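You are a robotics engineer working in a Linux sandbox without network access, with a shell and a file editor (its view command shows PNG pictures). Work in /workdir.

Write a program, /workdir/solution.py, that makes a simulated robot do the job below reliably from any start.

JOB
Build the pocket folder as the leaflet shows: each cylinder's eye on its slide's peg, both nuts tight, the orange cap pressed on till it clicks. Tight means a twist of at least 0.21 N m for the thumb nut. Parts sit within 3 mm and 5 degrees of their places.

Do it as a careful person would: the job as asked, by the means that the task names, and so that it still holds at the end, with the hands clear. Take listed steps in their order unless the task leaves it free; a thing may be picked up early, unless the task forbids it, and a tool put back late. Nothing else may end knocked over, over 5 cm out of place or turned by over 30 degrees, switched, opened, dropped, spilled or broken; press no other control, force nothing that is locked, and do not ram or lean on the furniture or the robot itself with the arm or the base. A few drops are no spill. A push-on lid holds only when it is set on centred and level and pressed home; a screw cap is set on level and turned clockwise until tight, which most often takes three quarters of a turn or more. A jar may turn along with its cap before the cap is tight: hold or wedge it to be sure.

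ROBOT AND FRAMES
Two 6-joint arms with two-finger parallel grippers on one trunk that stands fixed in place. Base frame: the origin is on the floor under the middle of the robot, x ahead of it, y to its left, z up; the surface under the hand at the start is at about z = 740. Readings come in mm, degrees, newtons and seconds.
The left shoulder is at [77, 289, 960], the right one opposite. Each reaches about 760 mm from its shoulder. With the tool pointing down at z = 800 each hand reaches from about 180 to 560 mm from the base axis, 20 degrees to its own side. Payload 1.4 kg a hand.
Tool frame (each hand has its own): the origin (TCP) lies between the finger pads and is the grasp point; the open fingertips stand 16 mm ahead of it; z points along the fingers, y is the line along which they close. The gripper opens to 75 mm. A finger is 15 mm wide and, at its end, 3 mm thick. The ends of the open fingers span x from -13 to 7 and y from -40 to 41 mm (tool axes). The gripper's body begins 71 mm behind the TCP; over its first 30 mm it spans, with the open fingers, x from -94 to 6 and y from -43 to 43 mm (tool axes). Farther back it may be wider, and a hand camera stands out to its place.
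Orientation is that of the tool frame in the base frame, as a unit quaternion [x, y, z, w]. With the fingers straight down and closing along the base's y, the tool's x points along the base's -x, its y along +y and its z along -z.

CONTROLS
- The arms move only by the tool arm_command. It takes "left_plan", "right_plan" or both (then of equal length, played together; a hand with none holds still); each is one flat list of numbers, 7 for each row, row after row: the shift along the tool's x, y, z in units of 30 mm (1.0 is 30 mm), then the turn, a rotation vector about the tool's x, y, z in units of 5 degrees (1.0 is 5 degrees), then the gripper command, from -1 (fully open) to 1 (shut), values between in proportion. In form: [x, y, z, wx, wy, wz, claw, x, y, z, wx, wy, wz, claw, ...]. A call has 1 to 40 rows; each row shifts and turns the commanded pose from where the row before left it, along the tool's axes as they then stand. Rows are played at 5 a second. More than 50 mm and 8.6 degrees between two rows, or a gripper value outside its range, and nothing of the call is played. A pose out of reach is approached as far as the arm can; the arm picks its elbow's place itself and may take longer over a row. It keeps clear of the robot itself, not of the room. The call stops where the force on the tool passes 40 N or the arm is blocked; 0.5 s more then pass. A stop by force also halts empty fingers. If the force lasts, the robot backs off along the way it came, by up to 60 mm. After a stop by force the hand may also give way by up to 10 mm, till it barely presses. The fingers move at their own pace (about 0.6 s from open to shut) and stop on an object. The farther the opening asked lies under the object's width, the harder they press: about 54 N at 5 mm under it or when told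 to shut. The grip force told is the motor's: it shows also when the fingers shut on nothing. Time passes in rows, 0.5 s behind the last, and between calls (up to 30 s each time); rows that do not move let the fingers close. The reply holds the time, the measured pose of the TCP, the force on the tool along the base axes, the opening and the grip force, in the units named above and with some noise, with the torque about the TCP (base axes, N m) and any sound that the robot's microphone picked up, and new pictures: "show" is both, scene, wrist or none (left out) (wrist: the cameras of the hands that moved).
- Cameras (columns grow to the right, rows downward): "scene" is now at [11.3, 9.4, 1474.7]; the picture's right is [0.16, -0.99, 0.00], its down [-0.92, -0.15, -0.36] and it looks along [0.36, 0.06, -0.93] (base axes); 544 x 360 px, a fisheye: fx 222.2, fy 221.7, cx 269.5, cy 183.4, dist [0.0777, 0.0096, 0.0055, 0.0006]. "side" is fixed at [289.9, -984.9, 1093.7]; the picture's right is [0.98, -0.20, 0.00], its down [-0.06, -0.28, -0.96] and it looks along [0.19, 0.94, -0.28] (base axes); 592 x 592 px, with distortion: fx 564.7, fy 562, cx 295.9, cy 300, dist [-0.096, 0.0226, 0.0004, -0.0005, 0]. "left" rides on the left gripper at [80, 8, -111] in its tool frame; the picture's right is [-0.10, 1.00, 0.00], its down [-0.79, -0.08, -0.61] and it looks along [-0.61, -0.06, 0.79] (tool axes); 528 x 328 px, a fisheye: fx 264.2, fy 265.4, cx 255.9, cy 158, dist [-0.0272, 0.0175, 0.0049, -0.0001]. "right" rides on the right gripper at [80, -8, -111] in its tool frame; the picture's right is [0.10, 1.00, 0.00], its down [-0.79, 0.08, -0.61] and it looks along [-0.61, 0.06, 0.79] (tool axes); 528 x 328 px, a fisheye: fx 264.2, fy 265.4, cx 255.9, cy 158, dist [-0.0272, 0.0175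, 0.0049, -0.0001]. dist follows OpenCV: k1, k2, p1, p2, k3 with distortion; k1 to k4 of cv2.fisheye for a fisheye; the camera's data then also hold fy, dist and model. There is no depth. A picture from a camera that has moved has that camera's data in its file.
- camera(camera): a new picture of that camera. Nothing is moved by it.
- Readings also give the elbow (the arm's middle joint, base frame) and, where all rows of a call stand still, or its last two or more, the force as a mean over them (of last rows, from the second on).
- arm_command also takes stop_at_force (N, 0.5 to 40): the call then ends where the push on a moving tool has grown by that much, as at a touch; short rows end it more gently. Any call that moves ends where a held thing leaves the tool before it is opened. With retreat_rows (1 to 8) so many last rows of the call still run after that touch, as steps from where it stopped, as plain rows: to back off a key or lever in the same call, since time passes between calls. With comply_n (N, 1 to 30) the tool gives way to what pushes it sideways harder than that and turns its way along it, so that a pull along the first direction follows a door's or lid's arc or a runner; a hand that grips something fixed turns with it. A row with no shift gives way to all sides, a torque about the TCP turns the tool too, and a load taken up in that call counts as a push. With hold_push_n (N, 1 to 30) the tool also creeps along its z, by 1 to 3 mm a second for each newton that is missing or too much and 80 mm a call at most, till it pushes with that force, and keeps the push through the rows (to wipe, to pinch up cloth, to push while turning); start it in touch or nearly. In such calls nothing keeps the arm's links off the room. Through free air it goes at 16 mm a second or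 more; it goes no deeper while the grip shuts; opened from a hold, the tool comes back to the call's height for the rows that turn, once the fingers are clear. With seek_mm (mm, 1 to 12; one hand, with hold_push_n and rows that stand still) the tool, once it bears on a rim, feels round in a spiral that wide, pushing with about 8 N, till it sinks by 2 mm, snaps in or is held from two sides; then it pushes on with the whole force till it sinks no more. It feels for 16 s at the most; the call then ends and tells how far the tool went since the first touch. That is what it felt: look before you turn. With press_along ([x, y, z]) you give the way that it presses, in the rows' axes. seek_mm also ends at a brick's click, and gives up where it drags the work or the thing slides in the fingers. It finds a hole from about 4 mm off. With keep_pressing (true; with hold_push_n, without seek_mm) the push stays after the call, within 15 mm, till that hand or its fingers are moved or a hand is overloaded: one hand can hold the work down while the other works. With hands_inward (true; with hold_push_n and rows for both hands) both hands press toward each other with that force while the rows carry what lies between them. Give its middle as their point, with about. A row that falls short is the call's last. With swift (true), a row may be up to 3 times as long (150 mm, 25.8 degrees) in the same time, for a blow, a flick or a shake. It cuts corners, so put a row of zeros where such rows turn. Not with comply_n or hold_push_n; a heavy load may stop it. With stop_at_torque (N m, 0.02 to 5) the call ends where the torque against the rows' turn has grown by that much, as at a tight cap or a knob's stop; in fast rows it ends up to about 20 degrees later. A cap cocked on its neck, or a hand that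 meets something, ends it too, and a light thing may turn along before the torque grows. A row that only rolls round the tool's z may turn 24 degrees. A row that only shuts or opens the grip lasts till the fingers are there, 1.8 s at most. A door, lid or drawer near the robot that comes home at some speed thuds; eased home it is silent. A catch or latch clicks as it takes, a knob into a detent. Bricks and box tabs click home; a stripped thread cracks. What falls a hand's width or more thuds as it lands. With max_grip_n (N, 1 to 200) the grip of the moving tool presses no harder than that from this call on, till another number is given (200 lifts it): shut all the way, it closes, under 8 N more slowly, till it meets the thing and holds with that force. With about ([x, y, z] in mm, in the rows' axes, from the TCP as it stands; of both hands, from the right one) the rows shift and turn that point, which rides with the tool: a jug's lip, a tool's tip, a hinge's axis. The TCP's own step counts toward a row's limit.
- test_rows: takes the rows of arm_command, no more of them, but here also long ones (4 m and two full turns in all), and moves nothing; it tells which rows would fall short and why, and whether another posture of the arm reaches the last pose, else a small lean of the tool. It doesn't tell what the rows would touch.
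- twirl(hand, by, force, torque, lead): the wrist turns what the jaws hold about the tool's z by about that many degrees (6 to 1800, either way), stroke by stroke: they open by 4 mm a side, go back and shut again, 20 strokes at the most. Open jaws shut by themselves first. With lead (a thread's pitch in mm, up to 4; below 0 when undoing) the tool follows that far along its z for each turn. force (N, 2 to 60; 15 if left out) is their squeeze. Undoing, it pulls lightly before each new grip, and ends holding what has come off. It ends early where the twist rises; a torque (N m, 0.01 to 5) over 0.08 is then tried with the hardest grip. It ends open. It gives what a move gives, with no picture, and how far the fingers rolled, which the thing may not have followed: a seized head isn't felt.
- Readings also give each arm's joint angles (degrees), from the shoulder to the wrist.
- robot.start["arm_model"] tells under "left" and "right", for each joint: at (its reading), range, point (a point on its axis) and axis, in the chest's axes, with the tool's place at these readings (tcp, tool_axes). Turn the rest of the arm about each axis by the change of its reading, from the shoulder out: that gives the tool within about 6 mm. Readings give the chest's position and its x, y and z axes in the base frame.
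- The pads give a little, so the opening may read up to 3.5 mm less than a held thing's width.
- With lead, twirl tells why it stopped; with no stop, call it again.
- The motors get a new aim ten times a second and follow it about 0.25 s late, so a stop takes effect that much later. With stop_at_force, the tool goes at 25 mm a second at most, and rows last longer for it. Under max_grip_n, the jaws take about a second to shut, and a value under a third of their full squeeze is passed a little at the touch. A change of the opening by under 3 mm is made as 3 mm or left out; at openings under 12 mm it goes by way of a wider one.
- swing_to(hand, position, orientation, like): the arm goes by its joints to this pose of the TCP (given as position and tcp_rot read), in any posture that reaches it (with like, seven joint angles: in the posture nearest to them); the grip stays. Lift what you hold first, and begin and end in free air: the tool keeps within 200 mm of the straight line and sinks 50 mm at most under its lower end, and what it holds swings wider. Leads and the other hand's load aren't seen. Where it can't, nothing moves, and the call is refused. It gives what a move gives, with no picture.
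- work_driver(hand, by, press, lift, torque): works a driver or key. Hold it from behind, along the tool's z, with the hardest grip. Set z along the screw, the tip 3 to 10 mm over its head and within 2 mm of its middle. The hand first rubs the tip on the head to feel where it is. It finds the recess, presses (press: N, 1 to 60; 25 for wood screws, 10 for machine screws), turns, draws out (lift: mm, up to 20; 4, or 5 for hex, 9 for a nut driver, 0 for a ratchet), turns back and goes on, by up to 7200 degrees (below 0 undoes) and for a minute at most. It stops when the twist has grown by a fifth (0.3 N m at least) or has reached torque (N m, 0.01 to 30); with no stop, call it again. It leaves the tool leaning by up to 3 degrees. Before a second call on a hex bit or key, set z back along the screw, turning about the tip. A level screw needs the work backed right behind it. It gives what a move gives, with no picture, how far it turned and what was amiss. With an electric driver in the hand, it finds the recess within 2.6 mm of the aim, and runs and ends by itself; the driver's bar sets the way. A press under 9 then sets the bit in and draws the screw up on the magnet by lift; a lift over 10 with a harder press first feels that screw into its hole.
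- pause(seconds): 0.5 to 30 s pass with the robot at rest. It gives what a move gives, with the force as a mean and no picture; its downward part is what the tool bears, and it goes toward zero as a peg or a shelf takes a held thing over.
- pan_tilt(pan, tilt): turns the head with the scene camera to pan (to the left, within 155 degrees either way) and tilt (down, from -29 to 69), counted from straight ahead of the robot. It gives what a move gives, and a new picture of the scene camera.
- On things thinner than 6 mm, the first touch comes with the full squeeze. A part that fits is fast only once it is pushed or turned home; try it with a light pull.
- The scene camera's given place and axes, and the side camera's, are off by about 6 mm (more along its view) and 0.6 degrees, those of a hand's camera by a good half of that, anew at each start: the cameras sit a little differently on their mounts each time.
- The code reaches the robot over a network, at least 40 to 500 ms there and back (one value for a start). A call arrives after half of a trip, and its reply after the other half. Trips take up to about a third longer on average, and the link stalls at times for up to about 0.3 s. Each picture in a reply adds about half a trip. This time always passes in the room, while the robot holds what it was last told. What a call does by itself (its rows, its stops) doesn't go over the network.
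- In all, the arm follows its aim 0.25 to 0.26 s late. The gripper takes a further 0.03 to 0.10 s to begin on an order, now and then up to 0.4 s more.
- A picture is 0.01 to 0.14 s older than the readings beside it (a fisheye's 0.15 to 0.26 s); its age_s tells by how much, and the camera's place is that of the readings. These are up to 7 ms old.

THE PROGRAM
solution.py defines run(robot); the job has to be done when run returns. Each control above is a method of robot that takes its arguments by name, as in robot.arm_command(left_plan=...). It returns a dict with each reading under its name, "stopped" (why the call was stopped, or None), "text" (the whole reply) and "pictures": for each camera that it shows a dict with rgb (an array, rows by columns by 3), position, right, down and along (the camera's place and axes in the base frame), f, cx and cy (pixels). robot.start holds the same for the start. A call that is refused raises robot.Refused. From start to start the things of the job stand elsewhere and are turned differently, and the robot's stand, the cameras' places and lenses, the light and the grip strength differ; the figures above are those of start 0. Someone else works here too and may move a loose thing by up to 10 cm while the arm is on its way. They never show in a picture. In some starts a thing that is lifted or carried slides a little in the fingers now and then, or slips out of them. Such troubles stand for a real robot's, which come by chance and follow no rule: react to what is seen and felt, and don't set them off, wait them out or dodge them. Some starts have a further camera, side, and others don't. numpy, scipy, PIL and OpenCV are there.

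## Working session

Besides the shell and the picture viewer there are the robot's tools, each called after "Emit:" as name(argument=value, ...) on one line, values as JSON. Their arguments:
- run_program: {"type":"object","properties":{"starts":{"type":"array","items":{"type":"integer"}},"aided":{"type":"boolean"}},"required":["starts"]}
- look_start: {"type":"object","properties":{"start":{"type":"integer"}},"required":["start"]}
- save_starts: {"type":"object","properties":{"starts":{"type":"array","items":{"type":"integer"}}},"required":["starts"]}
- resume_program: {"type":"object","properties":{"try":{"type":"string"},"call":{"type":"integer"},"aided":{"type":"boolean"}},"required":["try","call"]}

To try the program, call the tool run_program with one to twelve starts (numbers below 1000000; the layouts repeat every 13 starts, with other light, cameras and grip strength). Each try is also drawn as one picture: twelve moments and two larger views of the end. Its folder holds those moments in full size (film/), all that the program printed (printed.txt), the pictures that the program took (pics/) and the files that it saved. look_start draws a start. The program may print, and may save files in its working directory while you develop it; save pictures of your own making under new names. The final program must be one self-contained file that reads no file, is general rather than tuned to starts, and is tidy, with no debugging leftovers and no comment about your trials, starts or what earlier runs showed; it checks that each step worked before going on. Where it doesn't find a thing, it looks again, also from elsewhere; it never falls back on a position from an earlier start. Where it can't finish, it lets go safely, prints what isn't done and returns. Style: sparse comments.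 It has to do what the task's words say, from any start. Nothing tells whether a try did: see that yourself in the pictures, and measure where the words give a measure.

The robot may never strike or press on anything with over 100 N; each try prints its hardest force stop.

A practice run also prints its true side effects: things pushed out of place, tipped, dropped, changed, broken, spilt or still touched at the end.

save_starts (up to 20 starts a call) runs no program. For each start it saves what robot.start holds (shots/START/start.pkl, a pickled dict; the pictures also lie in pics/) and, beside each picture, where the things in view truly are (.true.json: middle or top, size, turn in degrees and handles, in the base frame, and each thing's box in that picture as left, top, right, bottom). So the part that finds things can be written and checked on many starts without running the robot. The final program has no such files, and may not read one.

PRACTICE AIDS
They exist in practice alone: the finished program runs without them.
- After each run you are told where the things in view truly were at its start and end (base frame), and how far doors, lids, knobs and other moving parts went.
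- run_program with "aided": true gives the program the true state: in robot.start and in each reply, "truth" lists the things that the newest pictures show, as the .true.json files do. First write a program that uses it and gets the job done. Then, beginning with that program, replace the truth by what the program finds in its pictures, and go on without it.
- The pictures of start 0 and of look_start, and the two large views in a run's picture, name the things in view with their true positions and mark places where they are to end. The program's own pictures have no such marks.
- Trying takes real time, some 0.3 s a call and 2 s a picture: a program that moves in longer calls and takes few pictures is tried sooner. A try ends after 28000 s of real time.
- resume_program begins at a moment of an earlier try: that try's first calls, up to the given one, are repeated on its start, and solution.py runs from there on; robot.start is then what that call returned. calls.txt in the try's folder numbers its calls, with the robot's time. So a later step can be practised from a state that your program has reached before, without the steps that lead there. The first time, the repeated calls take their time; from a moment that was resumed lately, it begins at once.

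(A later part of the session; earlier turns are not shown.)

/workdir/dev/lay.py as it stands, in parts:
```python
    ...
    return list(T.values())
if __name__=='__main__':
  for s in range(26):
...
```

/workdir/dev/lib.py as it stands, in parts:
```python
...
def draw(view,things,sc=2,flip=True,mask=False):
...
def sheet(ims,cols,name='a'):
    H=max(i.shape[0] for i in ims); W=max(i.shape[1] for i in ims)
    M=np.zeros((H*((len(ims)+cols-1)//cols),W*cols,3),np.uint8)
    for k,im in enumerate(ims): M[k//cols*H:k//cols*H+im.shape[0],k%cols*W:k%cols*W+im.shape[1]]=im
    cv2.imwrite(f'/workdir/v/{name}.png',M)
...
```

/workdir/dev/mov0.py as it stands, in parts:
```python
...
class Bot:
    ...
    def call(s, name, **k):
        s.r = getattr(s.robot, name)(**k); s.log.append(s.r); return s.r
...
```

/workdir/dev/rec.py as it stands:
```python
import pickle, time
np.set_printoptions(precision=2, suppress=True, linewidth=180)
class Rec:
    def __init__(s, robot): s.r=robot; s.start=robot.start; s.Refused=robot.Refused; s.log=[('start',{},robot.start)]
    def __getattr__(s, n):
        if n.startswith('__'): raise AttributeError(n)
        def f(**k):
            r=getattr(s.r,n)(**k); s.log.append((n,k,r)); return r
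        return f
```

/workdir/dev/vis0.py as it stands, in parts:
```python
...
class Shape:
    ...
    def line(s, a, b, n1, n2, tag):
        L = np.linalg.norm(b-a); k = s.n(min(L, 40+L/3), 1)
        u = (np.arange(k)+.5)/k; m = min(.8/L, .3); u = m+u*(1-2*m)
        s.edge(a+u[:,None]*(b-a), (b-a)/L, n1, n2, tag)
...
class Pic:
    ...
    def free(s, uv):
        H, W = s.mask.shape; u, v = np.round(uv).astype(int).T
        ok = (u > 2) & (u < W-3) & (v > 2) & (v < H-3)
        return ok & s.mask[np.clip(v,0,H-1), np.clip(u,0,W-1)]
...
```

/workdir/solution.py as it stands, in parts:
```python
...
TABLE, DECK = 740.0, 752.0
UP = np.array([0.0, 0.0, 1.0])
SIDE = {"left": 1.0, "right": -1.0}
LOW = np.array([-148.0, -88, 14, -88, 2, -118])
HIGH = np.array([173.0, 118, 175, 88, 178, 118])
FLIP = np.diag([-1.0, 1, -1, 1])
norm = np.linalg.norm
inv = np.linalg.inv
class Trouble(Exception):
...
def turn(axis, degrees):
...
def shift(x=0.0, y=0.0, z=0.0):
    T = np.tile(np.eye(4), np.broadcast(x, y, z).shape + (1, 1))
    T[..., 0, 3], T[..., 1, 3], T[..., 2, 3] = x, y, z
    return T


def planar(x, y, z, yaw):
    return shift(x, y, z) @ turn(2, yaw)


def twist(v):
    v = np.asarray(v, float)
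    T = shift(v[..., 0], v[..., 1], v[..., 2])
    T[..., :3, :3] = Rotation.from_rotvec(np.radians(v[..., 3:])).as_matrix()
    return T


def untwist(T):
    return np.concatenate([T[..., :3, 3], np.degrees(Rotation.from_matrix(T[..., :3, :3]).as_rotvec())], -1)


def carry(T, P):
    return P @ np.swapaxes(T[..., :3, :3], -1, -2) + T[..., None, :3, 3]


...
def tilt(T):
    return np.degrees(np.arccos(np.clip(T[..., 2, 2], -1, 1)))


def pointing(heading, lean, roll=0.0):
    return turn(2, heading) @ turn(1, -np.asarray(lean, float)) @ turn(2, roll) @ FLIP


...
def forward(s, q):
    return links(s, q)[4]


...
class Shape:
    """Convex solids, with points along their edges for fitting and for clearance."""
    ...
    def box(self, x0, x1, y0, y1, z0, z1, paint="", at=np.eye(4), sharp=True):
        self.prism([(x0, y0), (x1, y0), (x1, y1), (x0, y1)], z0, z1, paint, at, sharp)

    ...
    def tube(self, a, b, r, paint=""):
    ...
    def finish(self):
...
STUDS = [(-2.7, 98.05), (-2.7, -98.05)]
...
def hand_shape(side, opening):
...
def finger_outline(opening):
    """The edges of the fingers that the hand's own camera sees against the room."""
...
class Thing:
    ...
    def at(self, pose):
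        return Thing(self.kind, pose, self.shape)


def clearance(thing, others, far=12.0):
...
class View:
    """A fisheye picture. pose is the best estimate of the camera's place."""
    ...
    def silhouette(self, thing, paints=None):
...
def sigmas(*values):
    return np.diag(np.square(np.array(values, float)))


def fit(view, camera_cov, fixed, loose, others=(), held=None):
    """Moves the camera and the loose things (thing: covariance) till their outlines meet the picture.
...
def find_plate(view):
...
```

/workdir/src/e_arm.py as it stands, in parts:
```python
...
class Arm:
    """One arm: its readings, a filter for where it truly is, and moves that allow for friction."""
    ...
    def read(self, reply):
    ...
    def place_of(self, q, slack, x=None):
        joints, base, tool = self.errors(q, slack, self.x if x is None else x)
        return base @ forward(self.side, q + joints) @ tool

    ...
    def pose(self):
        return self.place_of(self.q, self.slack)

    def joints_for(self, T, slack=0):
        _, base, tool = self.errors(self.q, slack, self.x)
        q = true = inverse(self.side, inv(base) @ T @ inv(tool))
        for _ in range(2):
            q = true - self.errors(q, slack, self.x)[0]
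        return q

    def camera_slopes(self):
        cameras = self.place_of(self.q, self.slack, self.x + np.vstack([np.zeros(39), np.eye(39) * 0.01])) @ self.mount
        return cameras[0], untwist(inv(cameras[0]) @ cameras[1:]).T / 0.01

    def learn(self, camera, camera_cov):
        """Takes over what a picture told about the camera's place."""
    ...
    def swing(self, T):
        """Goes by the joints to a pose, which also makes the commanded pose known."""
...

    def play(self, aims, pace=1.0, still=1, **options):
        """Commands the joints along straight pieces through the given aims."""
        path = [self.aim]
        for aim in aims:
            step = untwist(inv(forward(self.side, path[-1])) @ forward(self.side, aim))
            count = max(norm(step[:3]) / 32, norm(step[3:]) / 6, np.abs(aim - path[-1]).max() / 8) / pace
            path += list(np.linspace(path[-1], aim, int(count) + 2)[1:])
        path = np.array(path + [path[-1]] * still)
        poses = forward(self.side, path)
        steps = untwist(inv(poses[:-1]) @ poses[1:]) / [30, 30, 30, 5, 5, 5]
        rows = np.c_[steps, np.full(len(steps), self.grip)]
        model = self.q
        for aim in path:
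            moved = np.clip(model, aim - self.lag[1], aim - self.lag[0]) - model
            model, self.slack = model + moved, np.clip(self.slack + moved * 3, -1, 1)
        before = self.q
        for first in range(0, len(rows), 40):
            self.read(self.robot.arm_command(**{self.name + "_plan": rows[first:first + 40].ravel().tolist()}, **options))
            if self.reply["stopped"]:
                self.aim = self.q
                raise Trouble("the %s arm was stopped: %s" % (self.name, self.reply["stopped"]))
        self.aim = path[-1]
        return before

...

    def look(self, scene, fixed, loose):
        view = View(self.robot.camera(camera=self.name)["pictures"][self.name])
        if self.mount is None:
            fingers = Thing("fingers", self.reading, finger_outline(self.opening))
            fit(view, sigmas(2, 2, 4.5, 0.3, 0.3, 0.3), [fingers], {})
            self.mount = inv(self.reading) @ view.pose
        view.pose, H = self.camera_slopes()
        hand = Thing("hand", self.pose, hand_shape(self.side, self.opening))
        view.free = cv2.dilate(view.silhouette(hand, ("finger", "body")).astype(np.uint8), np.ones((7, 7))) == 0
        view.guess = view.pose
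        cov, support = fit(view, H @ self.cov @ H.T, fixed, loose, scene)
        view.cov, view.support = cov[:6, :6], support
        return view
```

```bash
cd /workdir/src; cat > f_plan.py <<'E'
# ---------------------------------------------------------------- grasps and routes

ALL_ROUND = tuple(range(0, 360, 10))
# Where to pinch: x, y, height of the fingertips' lowest corner, headings, width, cost.
SITES = {
    "template": [(0, y, 6, (90, 270), 15, abs(y + 5) / 15) for y in (-20, -5, 10)],
    "slide": [(x, 0, 7.5, (0, 180), 21.5, abs(x) / 15) for x in (-4, 6)] + [(5.25, 0, 5.5, (90, 270), 42.3, 0)],
    "cylinder": [(x, 0, z, (0, 180), 29.6, abs(x - 16) / 20 + z / 30) for x in (6, 16, 26) for z in (8, 16)],
    "sleeve": [(0, 0, z, ALL_ROUND, 18, z / 30) for z in (7, 13)],
    "bar": [(x, 0, 2, (0, 180), 23.8, abs(x) / 15) for x in (-30, -15, 0, 15, 30)],
    "nut": [(0, 0, z, ALL_ROUND, 27.2, z / 30) for z in (3.5, 7)],
    "cap": [(0, 0, z, ALL_ROUND, 19.6, z / 30) for z in (7, 13)],
}
PAD = np.array([2.0, 0, 11])
LEANS = np.arange(-15, 56, 5.0)


def robot_body():
    s = Shape(20.0)
    s.box(-100, 162, -600, 600, 700, 850, sharp=False)
    for y in 300, -300:
        s.tube((60, y, 850), (60, y, 1010), 72)
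    return Thing("robot", np.eye(4), s.finish())


BODY = robot_body()


def pinch(x, y, low, heading, lean):
    drop = 5 * np.cos(np.radians(lean)) + 5 * np.abs(np.sin(np.radians(lean)))
    return shift(x, y, low + drop) @ pointing(heading, lean) @ shift(*-PAD)


def grasps(kind):
    """Tool poses in the part's frame, with their widths and costs."""
    rows = np.array([(x, y, low, heading, lean, width, cost + (lean / 30) ** 2)
                     for x, y, low, headings, width, cost in SITES[kind.split()[-1]] for heading in headings for lean in LEANS])
    return pinch(*rows.T[:5]), rows[:, 5], rows[:, 6]


def strain(q):
    """The cost of a posture; infinite where the joints have no room left to correct."""
    room = np.minimum(q - LOW, np.minimum(HIGH, [180, 180, 156, 180, 180, 180]) - q)
    return np.where(room.min(-1) < 6, np.inf, (np.maximum(1 - room / 25, 0) ** 2).sum(-1) * 2)


def reach_cost(arm, poses, rise=25):
    return np.maximum(strain(arm.joints_for(poses)), strain(arm.joints_for(shift(z=rise) @ poses)))


def hand_room(arm, pose, opening, obstacles, rises=(0,), far=12.0):
    hand = Thing("hand", pose, hand_shape(arm.side, opening))
    if carry(pose, hand.shape.cloud)[:, 2].min() < TABLE + 1:
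        return 0.0
    return min(clearance(hand.at(shift(z=rise) @ pose), obstacles + [BODY], far) for rise in rises)


def room_cost(arm, pose, opening, obstacles, least):
    room = hand_room(arm, pose, opening, obstacles, (0, 12, 25))
    return np.inf if room < least else 4 / room


def cheapest(costs, extra):
    """The index with the least sum of a known cost and one that is dear to work out."""
    best = np.inf, None
    for i in np.argsort(costs, axis=None):
        if costs.flat[i] >= best[0]:
            break
        index = np.unravel_index(i, costs.shape)
        best = min(best, (costs.flat[i] + extra(*index), index), key=lambda pair: pair[0])
    return best


def route(arm, goal, obstacles):
    """Joint waypoints to the goal, raised at the shoulder as far as the hand and its load need."""
    start, end = arm.q, arm.joints_for(goal)
    hand = Thing("hand", None, hand_shape(arm.side, arm.opening))
    loads = [(hand, np.eye(4))] + ([(arm.held, arm.hold)] if arm.held else [])

    def room(q):
        T = arm.place_of(q, 0)
        bodies = [t.at(T @ offset) for t, offset in loads]
        return min(min(clearance(b, obstacles + [BODY], 20.0), carry(b.pose, b.shape.cloud)[:, 2].min() - TABLE) for b in bodies)

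    rooms = room(start), room(end)
    for lift, fold in (0, 0), (3, 0), (6, 0), (10, 0), (15, 0), (22, 0), (25, 15), (35, 30):
        change = np.array([0, -lift, fold, 0, 0, 0])
        path = [start, start + change, end + change, end] if lift else [start, end]
        samples = np.vstack([np.linspace(a, b, int(np.abs(b - a).max() / 2) + 2) for a, b in zip(path, path[1:])])
        places = arm.place_of(samples, 0)[:, :3, 3]
        needs = np.minimum(14, np.minimum(rooms[0] + norm(places - places[0], axis=1) / 8, rooms[1] + norm(places - places[-1], axis=1) / 8) - 3)
        if all(room(q) > need for q, need in zip(samples, needs)):
            return path[1:-1]
    raise Trouble("no free way for the %s arm" % arm.name)


E
python - <<'E'
s=open('e_arm.py').read()
i=s.index("    def play(self"); j=s.index("    def look(self")
s=s[:i]+'''    def call(self, control, **options):
        self.read(getattr(self.robot, control)(**options))
        return self.reply

    def play(self, aims, pace=1.0, still=1, **options):
        """Commands the joints along straight pieces through the given aims."""
        path = [self.aim]
        for aim in np.clip(aims, LOW + [1, 1, 3, 1, 1, 1], HIGH - 1):
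            step = untwist(inv(forward(self.side, path[-1])) @ forward(self.side, aim))
            count = max(norm(step[:3]) / 32, norm(step[3:]) / 6, np.abs(aim - path[-1]).max() / 8) / pace
            path += list(np.linspace(path[-1], aim, int(count) + 2)[1:])
        path = np.array(path + [path[-1]] * still)
        poses = forward(self.side, path)
        steps = untwist(inv(poses[:-1]) @ poses[1:]) / [30, 30, 30, 5, 5, 5]
        rows = np.c_[steps, np.full(len(steps), self.grip)]
        model = self.q
        for aim in path:
            moved = np.clip(model, aim - self.lag[1], aim - self.lag[0]) - model
            model, self.slack = model + moved, np.clip(self.slack + moved * 3, -1, 1)
        for first in range(0, len(rows), 40):
            reply = self.call("arm_command", **{self.name + "_plan": rows[first:first + 40].ravel().tolist()}, **options)
            if reply["stopped"] or "out of reach" in reply["text"]:
                self.aim = self.q
                raise Trouble("the %s arm fell short: %s" % (self.name, reply["stopped"] or "out of reach"))
        self.aim = path[-1]

    def note_lag(self, way, moved):
        for j in np.flatnonzero(moved):
            k = int(way[j] > 0)
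            self.lag[k, j] += 0.6 * (np.clip(self.aim[j] - self.q[j], -2.5, 2.5) - self.lag[k, j])

    def aim_for(self, q, way):
        return q + np.where(way > 0, self.lag[1], self.lag[0])

    def move(self, T, via=(), pace=1.0):
        """Goes to a pose in straight lines of the joints."""
        change = self.joints_for(T) - (via[-1] if len(via) else self.q)
        way = np.where(np.abs(change) > 0.2, np.sign(change), np.sign(self.aim - self.q))
        self.play(list(via) + [self.aim_for(self.joints_for(T, way), way)], pace, 2)

    def glide(self, T, pace=0.4):
        """Goes to a pose with the tool in a straight line."""
        start = self.pose
        count = int(norm(T[:3, 3] - start[:3, 3]) / 10) + 1
        poses = start @ twist(untwist(inv(start) @ T) * np.arange(1, count + 1)[:, None] / count)
        path = np.vstack([self.q, self.joints_for(poses, self.slack)])
        lags = np.where(np.diff(path, axis=0) > 0, self.lag[1], self.lag[0])
        moving = np.abs(path[1:] - self.q) > 0.25
        self.play(path[1:] + np.where(moving, lags, self.aim - self.q), pace)

    def arrive(self, T, direction=-UP):
        """Backs every joint off and comes to the pose along a direction, so that friction and backlash repeat."""
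        along = self.joints_for(shift(*direction * 10) @ T) - self.joints_for(T)
        way = np.where(np.abs(along) > 0.05, np.sign(along), 1.0)
        aim = self.aim_for(self.joints_for(T, way), way)
        back = way * np.maximum(2.5 * np.abs(along), self.BACK_OFF)
        self.play([aim - back, aim - back, aim - 0.5 * back, aim - 0.15 * back, aim], still=1)
        self.note_lag(way, way)

    def advance(self, T):
        """Carries on to a nearby pose without turning any joint round."""
        self.play([self.aim + self.joints_for(T, self.slack) - self.q], 0.2)

    def open(self, opening):
        self.grip = float(np.clip(1 - opening / 37.5, -1, 1))
        self.play([self.aim], still=1)

    def shut(self, force=200):
        self.grip = 1.0
        self.play([self.aim], still=2, max_grip_n=force)

'''+'''    def look(self, scene, fixed, loose):
        view = View(self.robot.camera(camera=self.name)["pictures"][self.name])
        if self.mount is None:
            fingers = Thing("fingers", self.reading, finger_outline(self.opening))
            fit(view, sigmas(2, 2, 4.5, 0.3, 0.3, 0.3), [fingers], {})
            self.mount = inv(self.reading) @ view.pose
        view.pose, H = self.camera_slopes()
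        hand = Thing("hand", self.pose, hand_shape(self.side, self.opening + 1))
        view.free = cv2.dilate(view.silhouette(hand, ("finger", "body")).astype(np.uint8), np.ones((5, 5))) == 0
        view.guess = view.pose
        if self.held:
            self.held.pose = self.pose @ self.hold
        cov, support = fit(view, H @ self.cov @ H.T, fixed, loose, scene, self.held)
        view.cov, view.support = cov, support
        self.learn(view.pose, cov[:6, :6])
        if self.held:
            self.hold = inv(self.pose) @ self.held.pose
        return view


'''
open('e_arm.py','w').write(s)
E
cat >> ../dev/rec.py <<'E'
KIND={'pocket template':'template','long folding slide':'long slide','short folding slide':'short slide','air cylinder':'cylinder','bridge bar':'bar','spacer sleeve':'sleeve','thumb nut':'nut','size coding cap':'cap'}
VIEWS=[]
_look=Arm.look
def _logged(s,scene,fixed,loose):
    before={t:t.pose for t in loose}; hold=s.hold if s.held else None
    v=_look(s,scene,fixed,loose)
    VIEWS.append(dict(i=len(s.robot.log)-1,h=s.name,pose=v.pose,guess=v.guess,free=np.packbits(v.free),things=[(t.kind,t.pose,v.support.get(t)) for t in dict.fromkeys(list(scene)+list(loose))]))
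    print(' look',len(VIEWS)-1,s.name[0],'cam',untwist(inv(v.guess)@v.pose),*[f'{t.kind}:{a:.2f}/{b:.0f}' for t,(a,b) in v.support.items() if b>0],
          *[untwist(inv(hold)@s.hold) if t is s.held else untwist(inv(b)@t.pose)[[0,1,5]] for t,b in before.items()][:1])
    return v
Arm.look=_logged
def err(A,B): return np.r_[A[:3,3]-B[:3,3],untwist(A@inv(B))[3:]]
def truth(r,kind): return [(t['centre'],t['yaw'],t['tilt']) for t in r.get('truth',[]) if KIND.get(t['name'])==kind]
E
cat > ../dev/e5.py <<'E'
def park(a): a.swing(shift(300,500*a.side,950)@pointing(40*a.side,0))
def setup(R,which):
    arms=[Arm(R,h) for h in SIDE]
    for a in arms: park(a)
    r=R.pan_tilt(pan=0,tilt=58); head=View(r['pictures']['scene']); plate=find_plate(head)
    parts=[Thing(KIND[t['name']],planar(*t['centre'][:2],TABLE,t['yaw'])) for t in r['truth'] if t['name'] in KIND]
    a=arms[which]; s=a.side; c=plate.pose[:3,3]
    for dx,dy,z,hd,ln in [(-190,120,900,-20,0),(-120,130,860,-70,10),(-100,60,850,20,20),(-60,150,850,-50,35)]:
        a.move(shift(c[0]+dx,c[1]+s*dy,z)@pointing(s*hd,ln)); a.look([plate],[plate],{})
    return a,plate,parts
def take(a,plate,parts,part,seat,maxlean=90):
    G,W,C=grasps(part.kind); scene=[plate]+[p for p in parts if p is not part]
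    seats=seat@turn(2,np.arange(0,360,10)) if part.kind in('sleeve','nut','cap') else seat[None]
    cost=C+reach_cost(a,part.pose@G)+reach_cost(a,seats[:,None]@G)
    c,(k,i)=cheapest(cost,lambda k,i:room_cost(a,part.pose@G[i],W[i]+14,scene,3)+room_cost(a,seats[k]@G[i],W[i]+8,scene,1))
    g=G[i]; seat=seats[k]; print('grasp',c,tilt(g@FLIP),a.joints_for(part.pose@g),a.joints_for(seat@g))
    a.grip=1-(W[i]+14)/37.5
    T=shift(z=35)@part.pose@g; a.move(T,route(a,T,scene+[part]))
    a.look(scene,[plate],{part:sigmas(8,8,.05,.05,.05,8 if len(seats)==1 else .01)})
    a.arrive(shift(z=20)@part.pose@g); print('hover',err(a.pose,part.pose@g))
    a.glide(shift(z=1)@part.pose@g); print('down',err(a.pose,part.pose@g))
    a.look(scene,[plate],{part:sigmas(2,2,.05,.05,.05,2 if len(seats)==1 else .01)}); print('down',err(a.pose,part.pose@g))
    a.shut(); print('shut',a.opening,a.reply[a.name+'_finger_force'],err(a.pose,part.pose@g))
    a.look(scene,[plate],{part:sigmas(2,2,.05,.05,.05,2 if len(seats)==1 else .01)}); print('shut',err(a.pose,part.pose@g))
    a.held=part; a.hold=inv(a.pose)@part.pose
    a.glide(shift(z=35)@a.pose)
    a.look(scene,[plate],{part:sigmas(1,1,1,1,1,1)})
    return seat,scene
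def seek(a,push,mm):
    down=a.pose[:3,:3].T@-UP
    r=a.call('arm_command',**{a.name+'_plan':[0,0,0,0,0,0,a.grip]*3},hold_push_n=push,seek_mm=mm,press_along=down.tolist())
    print('SEEK',r['clock'],r['stopped'],[l for l in r['text'].split('\n') if not l.startswith(('left_','right_','chest','head'))])
def run(robot):
    R=Rec(robot)
    try:
        a,plate,parts=setup(R,1)
        part=min([p for p in parts if p.kind=='sleeve'],key=lambda p:p.pose[0,3])
        seat,scene=take(a,plate,parts,part,plate.pose@shift(*STUDS[1]))
        H=44; hs=sigmas(1,1,1,1,1,1)
        T=shift(z=H+15)@seat@inv(a.hold); a.move(T,route(a,T,scene)); a.look(scene,[plate],{part:hs})
        for n,(dx,dy) in enumerate([(0,0),(1.5,0),(0,2),(-2,-1),(0,0),(3,0)]):
            for k in range(3):
                a.arrive(shift(dx,dy,H+3)@seat@inv(a.hold))
                if k==0: a.look(scene,[plate],{part:hs})
                print('hover',err(a.pose@a.hold,seat))
            if n in (0,4):
                for k in range(5):
                    a.play([a.aim+a.joints_for(shift(z=-2.5)@a.pose,a.slack)-a.q]); print('step',err(a.pose@a.hold,seat),a.reply['right_contact_force'])
            else:
                print(a.reply['clock']); seek(a,8,4); print('after',err(a.pose@a.hold,seat),a.reply['right_contact_force'])
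            a.look(scene,[plate],{part:hs}); print('seen',err(a.pose@a.hold,seat),truth(R.log[-1][2],'sleeve'))
            if n not in (0,4): a.aim=a.q
            a.glide(shift(z=H+25-(a.pose@a.hold)[2,3]+DECK)@a.pose)
            if n not in (0,4): a.swing(shift(z=H+30)@seat@inv(a.hold))
    finally:
        pickle.dump((R.log,VIEWS),open('log.pkl','wb'))
E
cd ..; cat src/[a-y]_*.py dev/rec.py dev/e5.py > solution.py
cat > dev/sv.py <<'E'
from lib import *
def load(run=None):
    d=sorted(glob.glob(f'/workdir/runs/{run or ""}*/log.pkl'))[-1]; return pickle.load(open(d,'rb'))[:2]
def getview(L,V,k):
    d=V[k]; v=View(L[d['i']][2]['pictures'][d['h']]); v.pose=d['pose']; v.free=np.unpackbits(d['free']).reshape(v.free.shape)>0
    return v,[Thing(kind,pose) for kind,pose,_ in d['things']]
if __name__=='__main__':
    run,mode,ks=sys.argv[1],sys.argv[2],list(map(int,sys.argv[3:])); L,V=load(run if run!='-' else None); ims=[]
    for k in ks:
        v,th=getview(L,V,k)
        if 'r' in mode: th=[]
        im=draw(v,th,3.5)[330:930,630:1230] if 'z' in mode else draw(v,th,1.8 if len(ks)<=4 else 1.2)
        im=im.copy(); cv2.putText(im,str(k),(5,20),0,.7,(0,255,255),2); ims.append(im)
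    sheet(ims,3 if 'z' in mode or len(ks)>4 else 2)
E
```

```text
(no output)
```

Emit:
run_program(starts=[0], aided=true)

```text
start 0: the program ran to its end; ended at 186 s after 76 calls; force stops 0; side effects: pf spacer1 is still touched; picture: runs/011_start0/film.png
truly, at the start (base frame, mm): pocket template middle [343.0, 268.0, 750.0], turned -33.0 degrees; long folding slide middle [743.0, 339.0, 752.0], turned 6.0 degrees; air cylinder middle [342.0, -87.0, 757.0], turned 45.0 degrees; long folding slide middle [549.0, 427.0, 752.0], turned -39.0 degrees; air cylinder middle [276.0, -184.0, 757.0], turned 155.0 degrees; short folding slide middle [641.0, 251.0, 752.0], turned 156.0 degrees; air cylinder middle [656.0, -282.0, 757.0], turned 174.0 degrees; short folding slide middle [345.0, 63.0, 752.0], turned 153.0 degrees; air cylinder middle [637.0, -361.0, 757.0], turned -17.0 degrees; bridge bar middle [552.0, -477.0, 745.0], turned 8.0 degrees; spacer sleeve middle [621.0, -221.0, 751.0], turned 31.0 degrees; spacer sleeve middle [412.0, -367.0, 751.0], turned 113.0 degrees; thumb nut middle [430.0, -244.0, 747.0], turned -54.0 degrees; thumb nut middle [555.0, -284.0, 747.0], turned 123.0 degrees; size coding cap middle [505.0, -344.0, 752.0], turned -51.0 degrees
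truly, at the end (base frame, mm): pocket template middle [343.0, 268.0, 750.0], turned -33.0 degrees; long folding slide middle [743.0, 339.0, 752.0], turned 6.0 degrees; air cylinder middle [342.0, -87.0, 757.0], turned 45.0 degrees; long folding slide middle [549.0, 427.0, 752.0], turned -39.0 degrees; air cylinder middle [276.0, -184.0, 757.0], turned 155.0 degrees; short folding slide middle [641.0, 251.0, 752.0], turned 156.0 degrees; air cylinder middle [656.0, -282.0, 757.0], turned 174.0 degrees; short folding slide middle [345.0, 63.0, 752.0], turned 153.0 degrees; air cylinder middle [637.0, -361.0, 757.0], turned -17.0 degrees; bridge bar middle [552.0, -477.0, 745.0], turned 8.0 degrees; spacer sleeve middle [621.0, -221.0, 751.0], turned 31.0 degrees; spacer sleeve middle [552.0, -123.0, 839.0], turned 87.0 degrees; thumb nut middle [430.0, -244.0, 747.0], turned -54.0 degrees; thumb nut middle [555.0, -284.0, 747.0], turned 123.0 degrees; size coding cap middle [505.0, -344.0, 752.0], turned -51.0 degrees; leaflet middle [827.0, -154.0, 873.0], turned -91.0 degrees
 1.36 -1.28  2.23 -0.37] [-0.6, -1.1, 2.2]
 look 14 r cam [ 0.44 -0.08  1.33 -0.21 -0.22  0.12] plate:0.77/389 sleeve:0.92/39 [-0.22 -0.04 -0.01  0.11  0.31 -0.  ]
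seen [-0.34  0.05  0.55 -1.82  2.38 -0.6 ] [([621.0, -221.0, 751.0], 31.0, 0), ([545.0, -118.0, 763.0], 88.0, 3)]
 look 15 r cam [-0.48 -0.14  0.16 -0.06 -0.01 -0.06] plate:0.81/357 sleeve:0.86/46 [ 0.22  0.06  0.43 -0.1  -0.23  0.  ]
hover [-11.35  -3.    38.94  -0.05   2.5    0.36]
hover [ 1.04 -0.7  46.15 -0.19 -0.78 -0.36]
hover [ 1.14 -0.77 49.5   0.02 -0.69 -0.19]
126.4
SEEK 144.4 None ['clock: 144.4', "right joints allow a turn about the tool's z of: [20.0, -210.0]", 'the right tool went since the first touch: [0.1, 0.3, 0.2]']
after [ 5.41 -2.2  44.51  3.62 -4.52  0.13] [-3.1, 0.0, 7.4]
 look 16 r cam [ 0.18 -1.44 -4.26  0.14  0.38 -0.17] plate:0.88/347 sleeve:0.85/46 [ 0.09  0.05  0.21  0.07  0.05 -0.  ]
seen [ 5.09  1.94 47.29  3.74 -4.61  0.5 ] [([621.0, -221.0, 751.0], 31.0, 0), ([549.0, -118.0, 809.0], 89.0, 6)]
 look 17 r cam [-0.32  0.59  2.04 -0.16 -0.39 -0.13] plate:0.83/347 sleeve:0.85/46 [ 0.05  0.01  0.11 -0.06  0.03 -0.  ]
hover [ 0.97 -1.56 49.61 -0.15 -0.55 -0.31]
hover [ 0.8   0.35 47.53 -0.14 -0.09  0.25]
hover [-3.01  0.84 46.5   0.3   0.8   0.26]
step [-2.85  0.92 46.45  0.29  0.81  0.16] [6.0, 0.7, 4.1]
step [-2.69  0.94 46.18  0.3   0.79  0.16] [7.1, 0.4, 5.5]
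step [-2.61  1.02 46.    0.31  0.79  0.13] [8.0, 0.8, 7.8]
step [-2.57  0.76 46.14  0.32  0.76  0.12] [8.5, 0.0, 8.6]
step [-2.58  0.85 45.96  0.32  0.74  0.12] [7.9, 0.8, 8.7]
 look 18 r cam [ 0.5   0.61 -0.5   0.04  0.05  0.17] plate:0.85/343 sleeve:0.82/46 [ 0.08  0.03  0.12  0.02  0.05 -0.  ]
seen [-1.92  1.03 46.79  0.35  0.63  0.01] [([621.0, -221.0, 751.0], 31.0, 0), ([543.0, -118.0, 808.0], 88.0, 1)]
 look 19 r cam [-0.18  0.1   1.03 -0.11 -0.11  0.01] plate:0.82/357 sleeve:0.85/46 [-0.05 -0.04 -0.03 -0.03  0.02 -0.  ]
hover [ 6.87 -1.19 49.5  -0.26 -0.94 -0.37]
hover [ 1.   -0.73 46.63  0.09  0.47 -0.08]
hover [ 4.98  0.03 48.36  0.13 -0.44  0.11]
166.1
SEEK 183.6 None ['clock: 183.6', "right joints allow a turn about the tool's z of: [20.0, -50.0]", 'the right tool went since the first touch: [0.0, 0.3, 0.2]']
after [ 8.44 -1.19 45.44  2.29 -2.71 -0.31] [7.6, 1.5, 11.0]
 look 20 r cam [-0.47 -1.62 -3.18  0.09  0.37 -0.25] plate:0.84/344 sleeve:0.82/46 [ 0.01  0.03  0.08  0.03  0.06 -0.  ]
seen [ 7.8   2.17 47.05  2.35 -2.8   0.11] [([621.0, -221.0, 751.0], 31.0, 0), ([552.0, -117.0, 809.0], 88.0, 4)]
```

```bash
cd /workdir; cat $(ls -td runs/*/ | head -1)printed.txt | cut -c1-330
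```

```text
 look 0 r cam [-1.11 12.64  2.91  2.69 -3.3   1.88] plate:0.92/281
 look 1 r cam [1.81 0.96 0.56 0.06 0.38 0.48] plate:0.91/486
 look 2 r cam [-0.81 -0.53  0.22  0.04  0.34  0.22] plate:0.89/600
 look 3 r cam [ 0.63 -1.83  2.32 -0.06  0.2   0.5 ] plate:0.85/464
grasp 1.1432480314499913 0.0 [-16.38  37.99 106.2   32.93  88.98  37.12] [15.69 63.93 52.93 60.23 88.84 92.19]
 look 4 r cam [ 3.58 -0.03  0.56 -0.16  0.5   0.47] plate:0.91/73 sleeve:0.96/72 [-3.04 -7.77  0.  ]
hover [ 0.71 -2.47 20.93 -0.67 -0.26 -0.93]
down [ 0.2   0.24  1.73  0.1  -0.31  0.69]
 look 5 r cam [-0.09  1.2   1.03 -0.19 -0.17  0.21] plate:0.91/21 sleeve:0.94/78 [ 0.54  0.7  -0.  ]
down [ 1.91 -1.77  1.91 -0.05 -0.43  0.42]
shut 16.4 54.0 [ 2.21 -1.63  1.96  0.07 -0.53  0.64]
 look 6 r cam [-0.1  -0.06 -0.09  0.04 -0.03  0.06] plate:0.92/24 sleeve:0.96/46 [ 0.57 -0.78 -0.  ]
shut [ 1.48 -2.43  1.94  0.1  -0.52  0.58]
 look 7 r cam [ 0.2   0.01  0.15 -0.16  0.01 -0.1 ] plate:0.90/71 sleeve:0.91/47 [ 0.3   0.1   0.36 -0.   -0.16 -0.  ]
 look 8 r cam [-1.45 -0.29  1.31 -0.29 -0.58 -0.25] plate:0.88/335 sleeve:0.88/47 [ 0.12  0.02  0.18  0.03 -0.03 -0.  ]
 look 9 r cam [ 0.74  0.53 -0.86 -0.16  0.33  0.15] plate:0.84/346 sleeve:0.78/47 [ 0.13  0.02  0.19 -0.04  0.01 -0.  ]
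hover [ 1.73 -0.96 50.59 -0.22 -0.44 -0.44]
hover [ 1.49 -0.32 47.29  0.04 -0.48  0.07]
hover [ 1.57  0.41 49.24  0.21 -0.18 -0.06]
step [ 0.93  0.35 46.78  0.16 -0.08 -0.09] [0.8, -0.1, 3.0]
step [ 1.01  0.34 46.6   0.16 -0.09 -0.09] [2.7, 0.5, 4.2]
step [ 0.82  0.83 45.99  0.28 -0.07 -0.1 ] [8.0, 0.8, 3.2]
step [ 0.68  1.08 39.85  0.18 -0.14 -0.05] [-0.8, -1.6, 3.8]
step [ 0.54  1.37 36.66  0.17 -0.06 -0.03] [0.0, -0.5, 2.9]
 look 10 r cam [ 0.19  0.43  0.34 -0.09 -0.13  0.06] plate:0.81/349 sleeve:0.80/47 [ 0.04 -0.03  0.07 -0.17  0.04 -0.  ]
seen [ 0.65  0.65 36.84  0.02 -0.19 -0.16] [([621.0, -221.0, 751.0], 31.0, 0), ([546.0, -118.0, 798.0], 88.0, 1)]
 look 11 r cam [-0.07  0.22 -0.55 -0.06  0.01 -0.  ] plate:0.86/348 sleeve:0.77/47 [-0.04 -0.03 -0.   -0.12  0.14 -0.  ]
hover [ 0.75  0.27 46.97 -0.35 -0.2   0.02]
hover [-0.35 -0.42 47.73  0.18  0.44  0.09]
hover [ 1.77  1.39 47.65 -0.07 -0.16  0.02]
83.9
SEEK 95.8 stopped in row 3 (right hand): it sank and bears again, or is held from two sides; the commanded pose is now the measured one ['clock: 95.8', "right joints allow a turn about the tool's z of: [20.0, -20.0]", 'the right tool went since the first touch: [-0.2, 0.0, -31.4]', 'stopped in row 3 (right hand): it sank and bea
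after [ 0.87  1.97  3.11 -0.68  2.4  -0.05] [-0.8, -0.5, 3.3]
 look 12 r cam [-0.65 -0.63  2.18 -0.09 -0.3   0.05] plate:0.75/389 sleeve:0.92/39 [-0.36 -0.16 -0.32  0.05  0.37 -0.  ]
seen [-0.13  0.18  0.87 -1.2   2.62 -0.26] [([621.0, -221.0, 751.0], 31.0, 0), ([545.0, -118.0, 763.0], 88.0, 2)]
 look 13 r cam [-0.98  0.3  -0.43  0.07  0.05 -0.1 ] plate:0.83/344 sleeve:0.85/46 [ 0.12  0.03  0.19 -0.21 -0.31 -0.  ]
hover [-7.79  2.95 46.31  1.05  1.51  0.4 ]
hover [ 5.82  0.73 47.63 -0.39 -1.27 -0.14]
hover [ 0.56  1.56 46.07 -0.14 -0.22  0.02]
105.3
SEEK 117.0 stopped in row 3 (right hand): it sank and bears again, or is held from two sides; the commanded pose is now the measured one ['clock: 117.0', "right joints allow a turn about the tool's z of: [20.0, -20.0]", 'the right tool went since the first touch: [-0.4, 0.0, -31.4]', 'stopped in row 3 (right hand): it sank and b
after [-0.58  1.5   1.36 -1.28  2.23 -0.37] [-0.6, -1.1, 2.2]
 look 14 r cam [ 0.44 -0.08  1.33 -0.21 -0.22  0.12] plate:0.77/389 sleeve:0.92/39 [-0.22 -0.04 -0.01  0.11  0.31 -0.  ]
seen [-0.34  0.05  0.55 -1.82  2.38 -0.6 ] [([621.0, -221.0, 751.0], 31.0, 0), ([545.0, -118.0, 763.0], 88.0, 3)]
 look 15 r cam [-0.48 -0.14  0.16 -0.06 -0.01 -0.06] plate:0.81/357 sleeve:0.86/46 [ 0.22  0.06  0.43 -0.1  -0.23  0.  ]
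hover [-11.35  -3.    38.94  -0.05   2.5    0.36]
hover [ 1.04 -0.7  46.15 -0.19 -0.78 -0.36]
hover [ 1.14 -0.77 49.5   0.02 -0.69 -0.19]
126.4
SEEK 144.4 None ['clock: 144.4', "right joints allow a turn about the tool's z of: [20.0, -210.0]", 'the right tool went since the first touch: [0.1, 0.3, 0.2]']
after [ 5.41 -2.2  44.51  3.62 -4.52  0.13] [-3.1, 0.0, 7.4]
 look 16 r cam [ 0.18 -1.44 -4.26  0.14  0.38 -0.17] plate:0.88/347 sleeve:0.85/46 [ 0.09  0.05  0.21  0.07  0.05 -0.  ]
seen [ 5.09  1.94 47.29  3.74 -4.61  0.5 ] [([621.0, -221.0, 751.0], 31.0, 0), ([549.0, -118.0, 809.0], 89.0, 6)]
 look 17 r cam [-0.32  0.59  2.04 -0.16 -0.39 -0.13] plate:0.83/347 sleeve:0.85/46 [ 0.05  0.01  0.11 -0.06  0.03 -0.  ]
hover [ 0.97 -1.56 49.61 -0.15 -0.55 -0.31]
hover [ 0.8   0.35 47.53 -0.14 -0.09  0.25]
hover [-3.01  0.84 46.5   0.3   0.8   0.26]
step [-2.85  0.92 46.45  0.29  0.81  0.16] [6.0, 0.7, 4.1]
step [-2.69  0.94 46.18  0.3   0.79  0.16] [7.1, 0.4, 5.5]
step [-2.61  1.02 46.    0.31  0.79  0.13] [8.0, 0.8, 7.8]
step [-2.57  0.76 46.14  0.32  0.76  0.12] [8.5, 0.0, 8.6]
step [-2.58  0.85 45.96  0.32  0.74  0.12] [7.9, 0.8, 8.7]
 look 18 r cam [ 0.5   0.61 -0.5   0.04  0.05  0.17] plate:0.85/343 sleeve:0.82/46 [ 0.08  0.03  0.12  0.02  0.05 -0.  ]
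seen [-1.92  1.03 46.79  0.35  0.63  0.01] [([621.0, -221.0, 751.0], 31.0, 0), ([543.0, -118.0, 808.0], 88.0, 1)]
 look 19 r cam [-0.18  0.1   1.03 -0.11 -0.11  0.01] plate:0.82/357 sleeve:0.85/46 [-0.05 -0.04 -0.03 -0.03  0.02 -0.  ]
hover [ 6.87 -1.19 49.5  -0.26 -0.94 -0.37]
hover [ 1.   -0.73 46.63  0.09  0.47 -0.08]
hover [ 4.98  0.03 48.36  0.13 -0.44  0.11]
166.1
SEEK 183.6 None ['clock: 183.6', "right joints allow a turn about the tool's z of: [20.0, -50.0]", 'the right tool went since the first touch: [0.0, 0.3, 0.2]']
after [ 8.44 -1.19 45.44  2.29 -2.71 -0.31] [7.6, 1.5, 11.0]
 look 20 r cam [-0.47 -1.62 -3.18  0.09  0.37 -0.25] plate:0.84/344 sleeve:0.82/46 [ 0.01  0.03  0.08  0.03  0.06 -0.  ]
seen [ 7.8   2.17 47.05  2.35 -2.8   0.11] [([621.0, -221.0, 751.0], 31.0, 0), ([552.0, -117.0, 809.0], 88.0, 4)]
```

```bash
cd /workdir; cat > dev/e6.py <<'E'
def run(robot):
    R=Rec(robot); rng=np.random.default_rng(0)
    a=Arm(R,'right'); a.swing(shift(480,-330,900)@pointing(0,20))
    P={'std':([1,1,.5,.15,0],1),'fast':([1,1,0],2),'mid':([1,1,.5,0],2),'slow':([1,1,.6,.4,.25,.12,0],1),'back':([1,1,.4,0,0,0,.2],0),
       'ring':([1,1,0,-.15,.45,.45,0,0,.3,.3,.05,.05],1)}
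    for T in (shift(540,-330,830)@pointing(0,25),shift(660,-330,820)@pointing(40,45)):
        a.move(T)
        along=a.joints_for(shift(z=-10)@T)-a.joints_for(T); way=np.where(np.abs(along)>.05,np.sign(along),1.); back=way*np.maximum(2.5*np.abs(along),a.BACK_OFF)
        for name,(prof,still) in P.items():
            E=[];F=[]
            for k in range(9):
                aim=a.joints_for(shift(*rng.normal(size=3)*.7)@T)
                a.play([aim-back*f for f in prof],pace=1.4,still=still); e=err(forward(-1,a.q),forward(-1,aim)); E.append(e)
                if name in('std','fast'):
                    p=forward(-1,a.q); a.play([aim+along*.3,aim+along*.6],still=0); F.append(err(forward(-1,a.q),p))
            print(name,np.mean(E,0),np.std(E,0,ddof=1))
            if F: print('   push',np.mean(F,0),np.std(F,0,ddof=1))
E
cat src/[a-y]_*.py dev/rec.py dev/e6.py > solution.py
```

```text
(no output)
```

Emit:
run_program(starts=[8,21], aided=true)

```text
start 8: the program ran to its end; ended at 283 s after 147 calls; force stops 0; side effects: none; picture: runs/012_start8/film.png
truly, at the start (base frame, mm): pocket template middle [296.0, 203.0, 750.0], turned -147.0 degrees; long folding slide middle [612.0, 328.0, 752.0], turned -175.0 degrees; air cylinder middle [364.0, -217.0, 757.0], turned -151.0 degrees; long folding slide middle [624.0, 218.0, 752.0], turned 82.0 degrees; air cylinder middle [255.0, -172.0, 757.0], turned -60.0 degrees; short folding slide middle [405.0, 488.0, 752.0], turned -116.0 degrees; air cylinder middle [714.0, -348.0, 757.0], turned 133.0 degrees; short folding slide middle [498.0, 255.0, 752.0], turned -125.0 degrees; air cylinder middle [474.0, -401.0, 757.0], turned 115.0 degrees; bridge bar middle [242.0, -385.0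, 745.0], turned -159.0 degrees; spacer sleeve middle [528.0, -480.0, 751.0], turned 39.0 degrees; spacer sleeve middle [460.0, -241.0, 751.0], turned 62.0 degrees; thumb nut middle [510.0, -292.0, 747.0], turned 50.0 degrees; thumb nut middle [618.0, -402.0, 747.0], turned 154.0 degrees; size coding cap middle [302.0, -299.0, 752.0], turned 2.0 degrees
truly, at the end (base frame, mm): pocket template middle [296.0, 203.0, 750.0], turned -147.0 degrees; long folding slide middle [612.0, 328.0, 752.0], turned -175.0 degrees; air cylinder middle [364.0, -217.0, 757.0], turned -151.0 degrees; long folding slide middle [624.0, 218.0, 752.0], turned 82.0 degrees; air cylinder middle [255.0, -172.0, 757.0], turned -60.0 degrees; short folding slide middle [405.0, 488.0, 752.0], turned -116.0 degrees; air cylinder middle [688.0, -398.0, 757.0], turned 124.0 degrees; short folding slide middle [498.0, 255.0, 752.0], turned -125.0 degrees; air cylinder middle [474.0, -401.0, 757.0], turned 115.0 degrees; bridge bar middle [242.0, -385.0, 745.0], turned -159.0 degrees; spacer sleeve middle [528.0, -480.0, 751.0], turned 39.0 degrees; spacer sleeve middle [460.0, -241.0, 751.0], turned 62.0 degrees; thumb nut middle [510.0, -292.0, 747.0], turned 50.0 degrees; thumb nut middle [618.0, -402.0, 747.0], turned 154.0 degrees; size coding cap middle [302.0, -299.0, 752.0], turned 2.0 degrees; leaflet middle [774.0, -44.0, 873.0], turned -89.0 degrees
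std [ 2.25 -3.27  9.18  0.33 -0.71  0.3 ] [0.68 0.3  1.39 0.1  0.22 0.16]
   push [ 1.01  0.12 -1.8  -0.08 -0.38 -0.15] [0.69 0.2  1.07 0.11 0.15 0.11]
fast [ 1.65 -2.8   8.52  0.27 -0.48  0.33] [1.34 0.4  2.19 0.16 0.31 0.11]
   push [ 1.57 -0.05 -1.51 -0.08 -0.5  -0.13] [1.18 0.29 1.17 0.13 0.24 0.07]
mid [ 1.94 -2.71  9.24  0.29 -0.57  0.29] [0.77 0.49 1.67 0.13 0.18 0.11]
slow [ 1.8  -2.32 10.21  0.31 -0.76  0.33] [0.71 0.38 1.68 0.07 0.16 0.12]
back [ 1.46 -2.21 11.38  0.24 -0.83  0.46] [0.76 0.44 1.15 0.1  0.14 0.09]
ring [ 0.93 -2.45 10.41  0.17 -0.78  0.56] [1.18 0.56 1.5  0.09 0.28 0.1 ]
std [ 1.17 -3.4  12.34  0.15 -1.12  0.43] [0.75 0.44 2.5  0.13 0.2  0.14]
   push [ 1.46 -0.21 -0.96 -0.08 -0.41 -0.1 ] [0.4  0.24 0.87 0.09 0.08 0.06]
fast [ 1.19 -3.   12.86  0.08 -1.06  0.34] [1.28 0.39 3.98 0.12 0.34 0.04]
   push [ 1.   -0.26 -1.22 -0.06 -0.3  -0.1 ] [1.04 0.26 1.88 0.06 0.24 0.04]
mid [ 0.76 -2.65 12.89  0.22 -0.98  0.37] [1.   0.71 3.76 0.13 0.33 0.11]
slow [ 2.49 -2.74 16.99  0.03 -1.29  0.4 ] [0.77 0.56 2.07 0.13 0.28 0.14]
back [ 1.4  -3.01 14.7   0.11 -1.04  0.34] [1.43 0.69 4.37 0.1  0.43 0.04]
ring [ 1.4  -2.51 16.09  0.11 -1.07  0.43] [1.5  0.63 4.52 0.15 0.49 0.1 ]

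start 21: the program ran to its end; ended at 295 s after 147 calls; force stops 0; side effects: none; picture: runs/012_start21/film.png
truly, at the start (base frame, mm): pocket template middle [296.0, 203.0, 750.0], turned -147.0 degrees; long folding slide middle [612.0, 328.0, 752.0], turned -175.0 degrees; air cylinder middle [364.0, -217.0, 757.0], turned -151.0 degrees; long folding slide middle [624.0, 218.0, 752.0], turned 82.0 degrees; air cylinder middle [255.0, -172.0, 757.0], turned -60.0 degrees; short folding slide middle [405.0, 488.0, 752.0], turned -116.0 degrees; air cylinder middle [714.0, -348.0, 757.0], turned 133.0 degrees; short folding slide middle [498.0, 255.0, 752.0], turned -125.0 degrees; air cylinder middle [474.0, -401.0, 757.0], turned 115.0 degrees; bridge bar middle [242.0, -385.0, 745.0], turned -159.0 degrees; spacer sleeve middle [528.0, -480.0, 751.0], turned 39.0 degrees; spacer sleeve middle [460.0, -241.0, 751.0], turned 62.0 degrees; thumb nut middle [510.0, -292.0, 747.0], turned 50.0 degrees; thumb nut middle [618.0, -402.0, 747.0], turned 154.0 degrees; size coding cap middle [302.0, -299.0, 752.0], turned 2.0 degrees
truly, at the end (base frame, mm): pocket template middle [296.0, 203.0, 750.0], turned -147.0 degrees; long folding slide middle [612.0, 328.0, 752.0], turned -175.0 degrees; air cylinder middle [364.0, -217.0, 757.0], turned -151.0 degrees; long folding slide middle [624.0, 218.0, 752.0], turned 82.0 degrees; air cylinder middle [255.0, -172.0, 757.0], turned -60.0 degrees; short folding slide middle [405.0, 488.0, 752.0], turned -116.0 degrees; air cylinder middle [714.0, -348.0, 757.0], turned 133.0 degrees; short folding slide middle [498.0, 255.0, 752.0], turned -125.0 degrees; air cylinder middle [474.0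, -401.0, 757.0], turned 115.0 degrees; bridge bar middle [242.0, -385.0, 745.0], turned -159.0 degrees; spacer sleeve middle [528.0, -480.0, 751.0], turned 39.0 degrees; spacer sleeve middle [460.0, -241.0, 751.0], turned 62.0 degrees; thumb nut middle [510.0, -292.0, 747.0], turned 50.0 degrees; thumb nut middle [618.0, -402.0, 747.0], turned 154.0 degrees; size coding cap middle [302.0, -299.0, 752.0], turned 2.0 degrees; leaflet middle [774.0, -44.0, 873.0], turned -89.0 degrees
std [ 1.86 -3.01  9.51  0.31 -0.69  0.42] [0.75 0.34 1.18 0.11 0.12 0.12]
   push [ 1.29  0.11 -1.7  -0.1  -0.4  -0.2 ] [0.71 0.36 1.01 0.11 0.12 0.1 ]
fast [ 2.15 -2.88  9.72  0.38 -0.68  0.31] [0.65 0.41 1.4  0.07 0.19 0.09]
   push [ 1.03 -0.11 -1.73 -0.1  -0.43 -0.12] [0.63 0.37 1.02 0.08 0.08 0.07]
mid [ 1.68 -2.7  10.51  0.3  -0.71  0.3 ] [0.68 0.32 1.31 0.15 0.17 0.19]
slow [ 1.69 -2.88 10.26  0.35 -0.79  0.27] [0.87 0.27 1.72 0.06 0.17 0.07]
back [ 0.99 -2.88 10.96  0.34 -0.77  0.36] [1.34 0.6  2.03 0.11 0.28 0.05]
ring [ 0.45 -2.76 10.71  0.15 -0.7   0.47] [1.24 0.62 1.56 0.08 0.24 0.07]
std [ 0.8  -3.28 11.21  0.05 -0.98  0.34] [0.63 0.6  1.77 0.09 0.17 0.09]
   push [ 1.32 -0.21 -1.04 -0.07 -0.4  -0.08] [0.96 0.41 1.52 0.04 0.2  0.04]
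fast [ 0.91 -3.06 12.78  0.09 -1.03  0.37] [0.91 0.91 3.27 0.15 0.25 0.11]
   push [ 1.46 -0.22 -0.7  -0.12 -0.43 -0.06] [0.7  0.41 1.19 0.06 0.15 0.05]
mid [ 0.73 -2.72 13.29  0.12 -1.    0.38] [1.5  0.66 4.08 0.18 0.42 0.07]
slow [ 0.98 -2.88 13.52  0.21 -0.92  0.29] [0.48 0.31 2.03 0.03 0.17 0.07]
back [ 1.16 -3.13 14.95  0.03 -1.    0.35] [1.07 0.29 3.29 0.09 0.31 0.04]
ring [ 0.85 -2.97 14.6   0.05 -0.99  0.35] [1.3  0.45 3.97 0.16 0.35 0.05]
```

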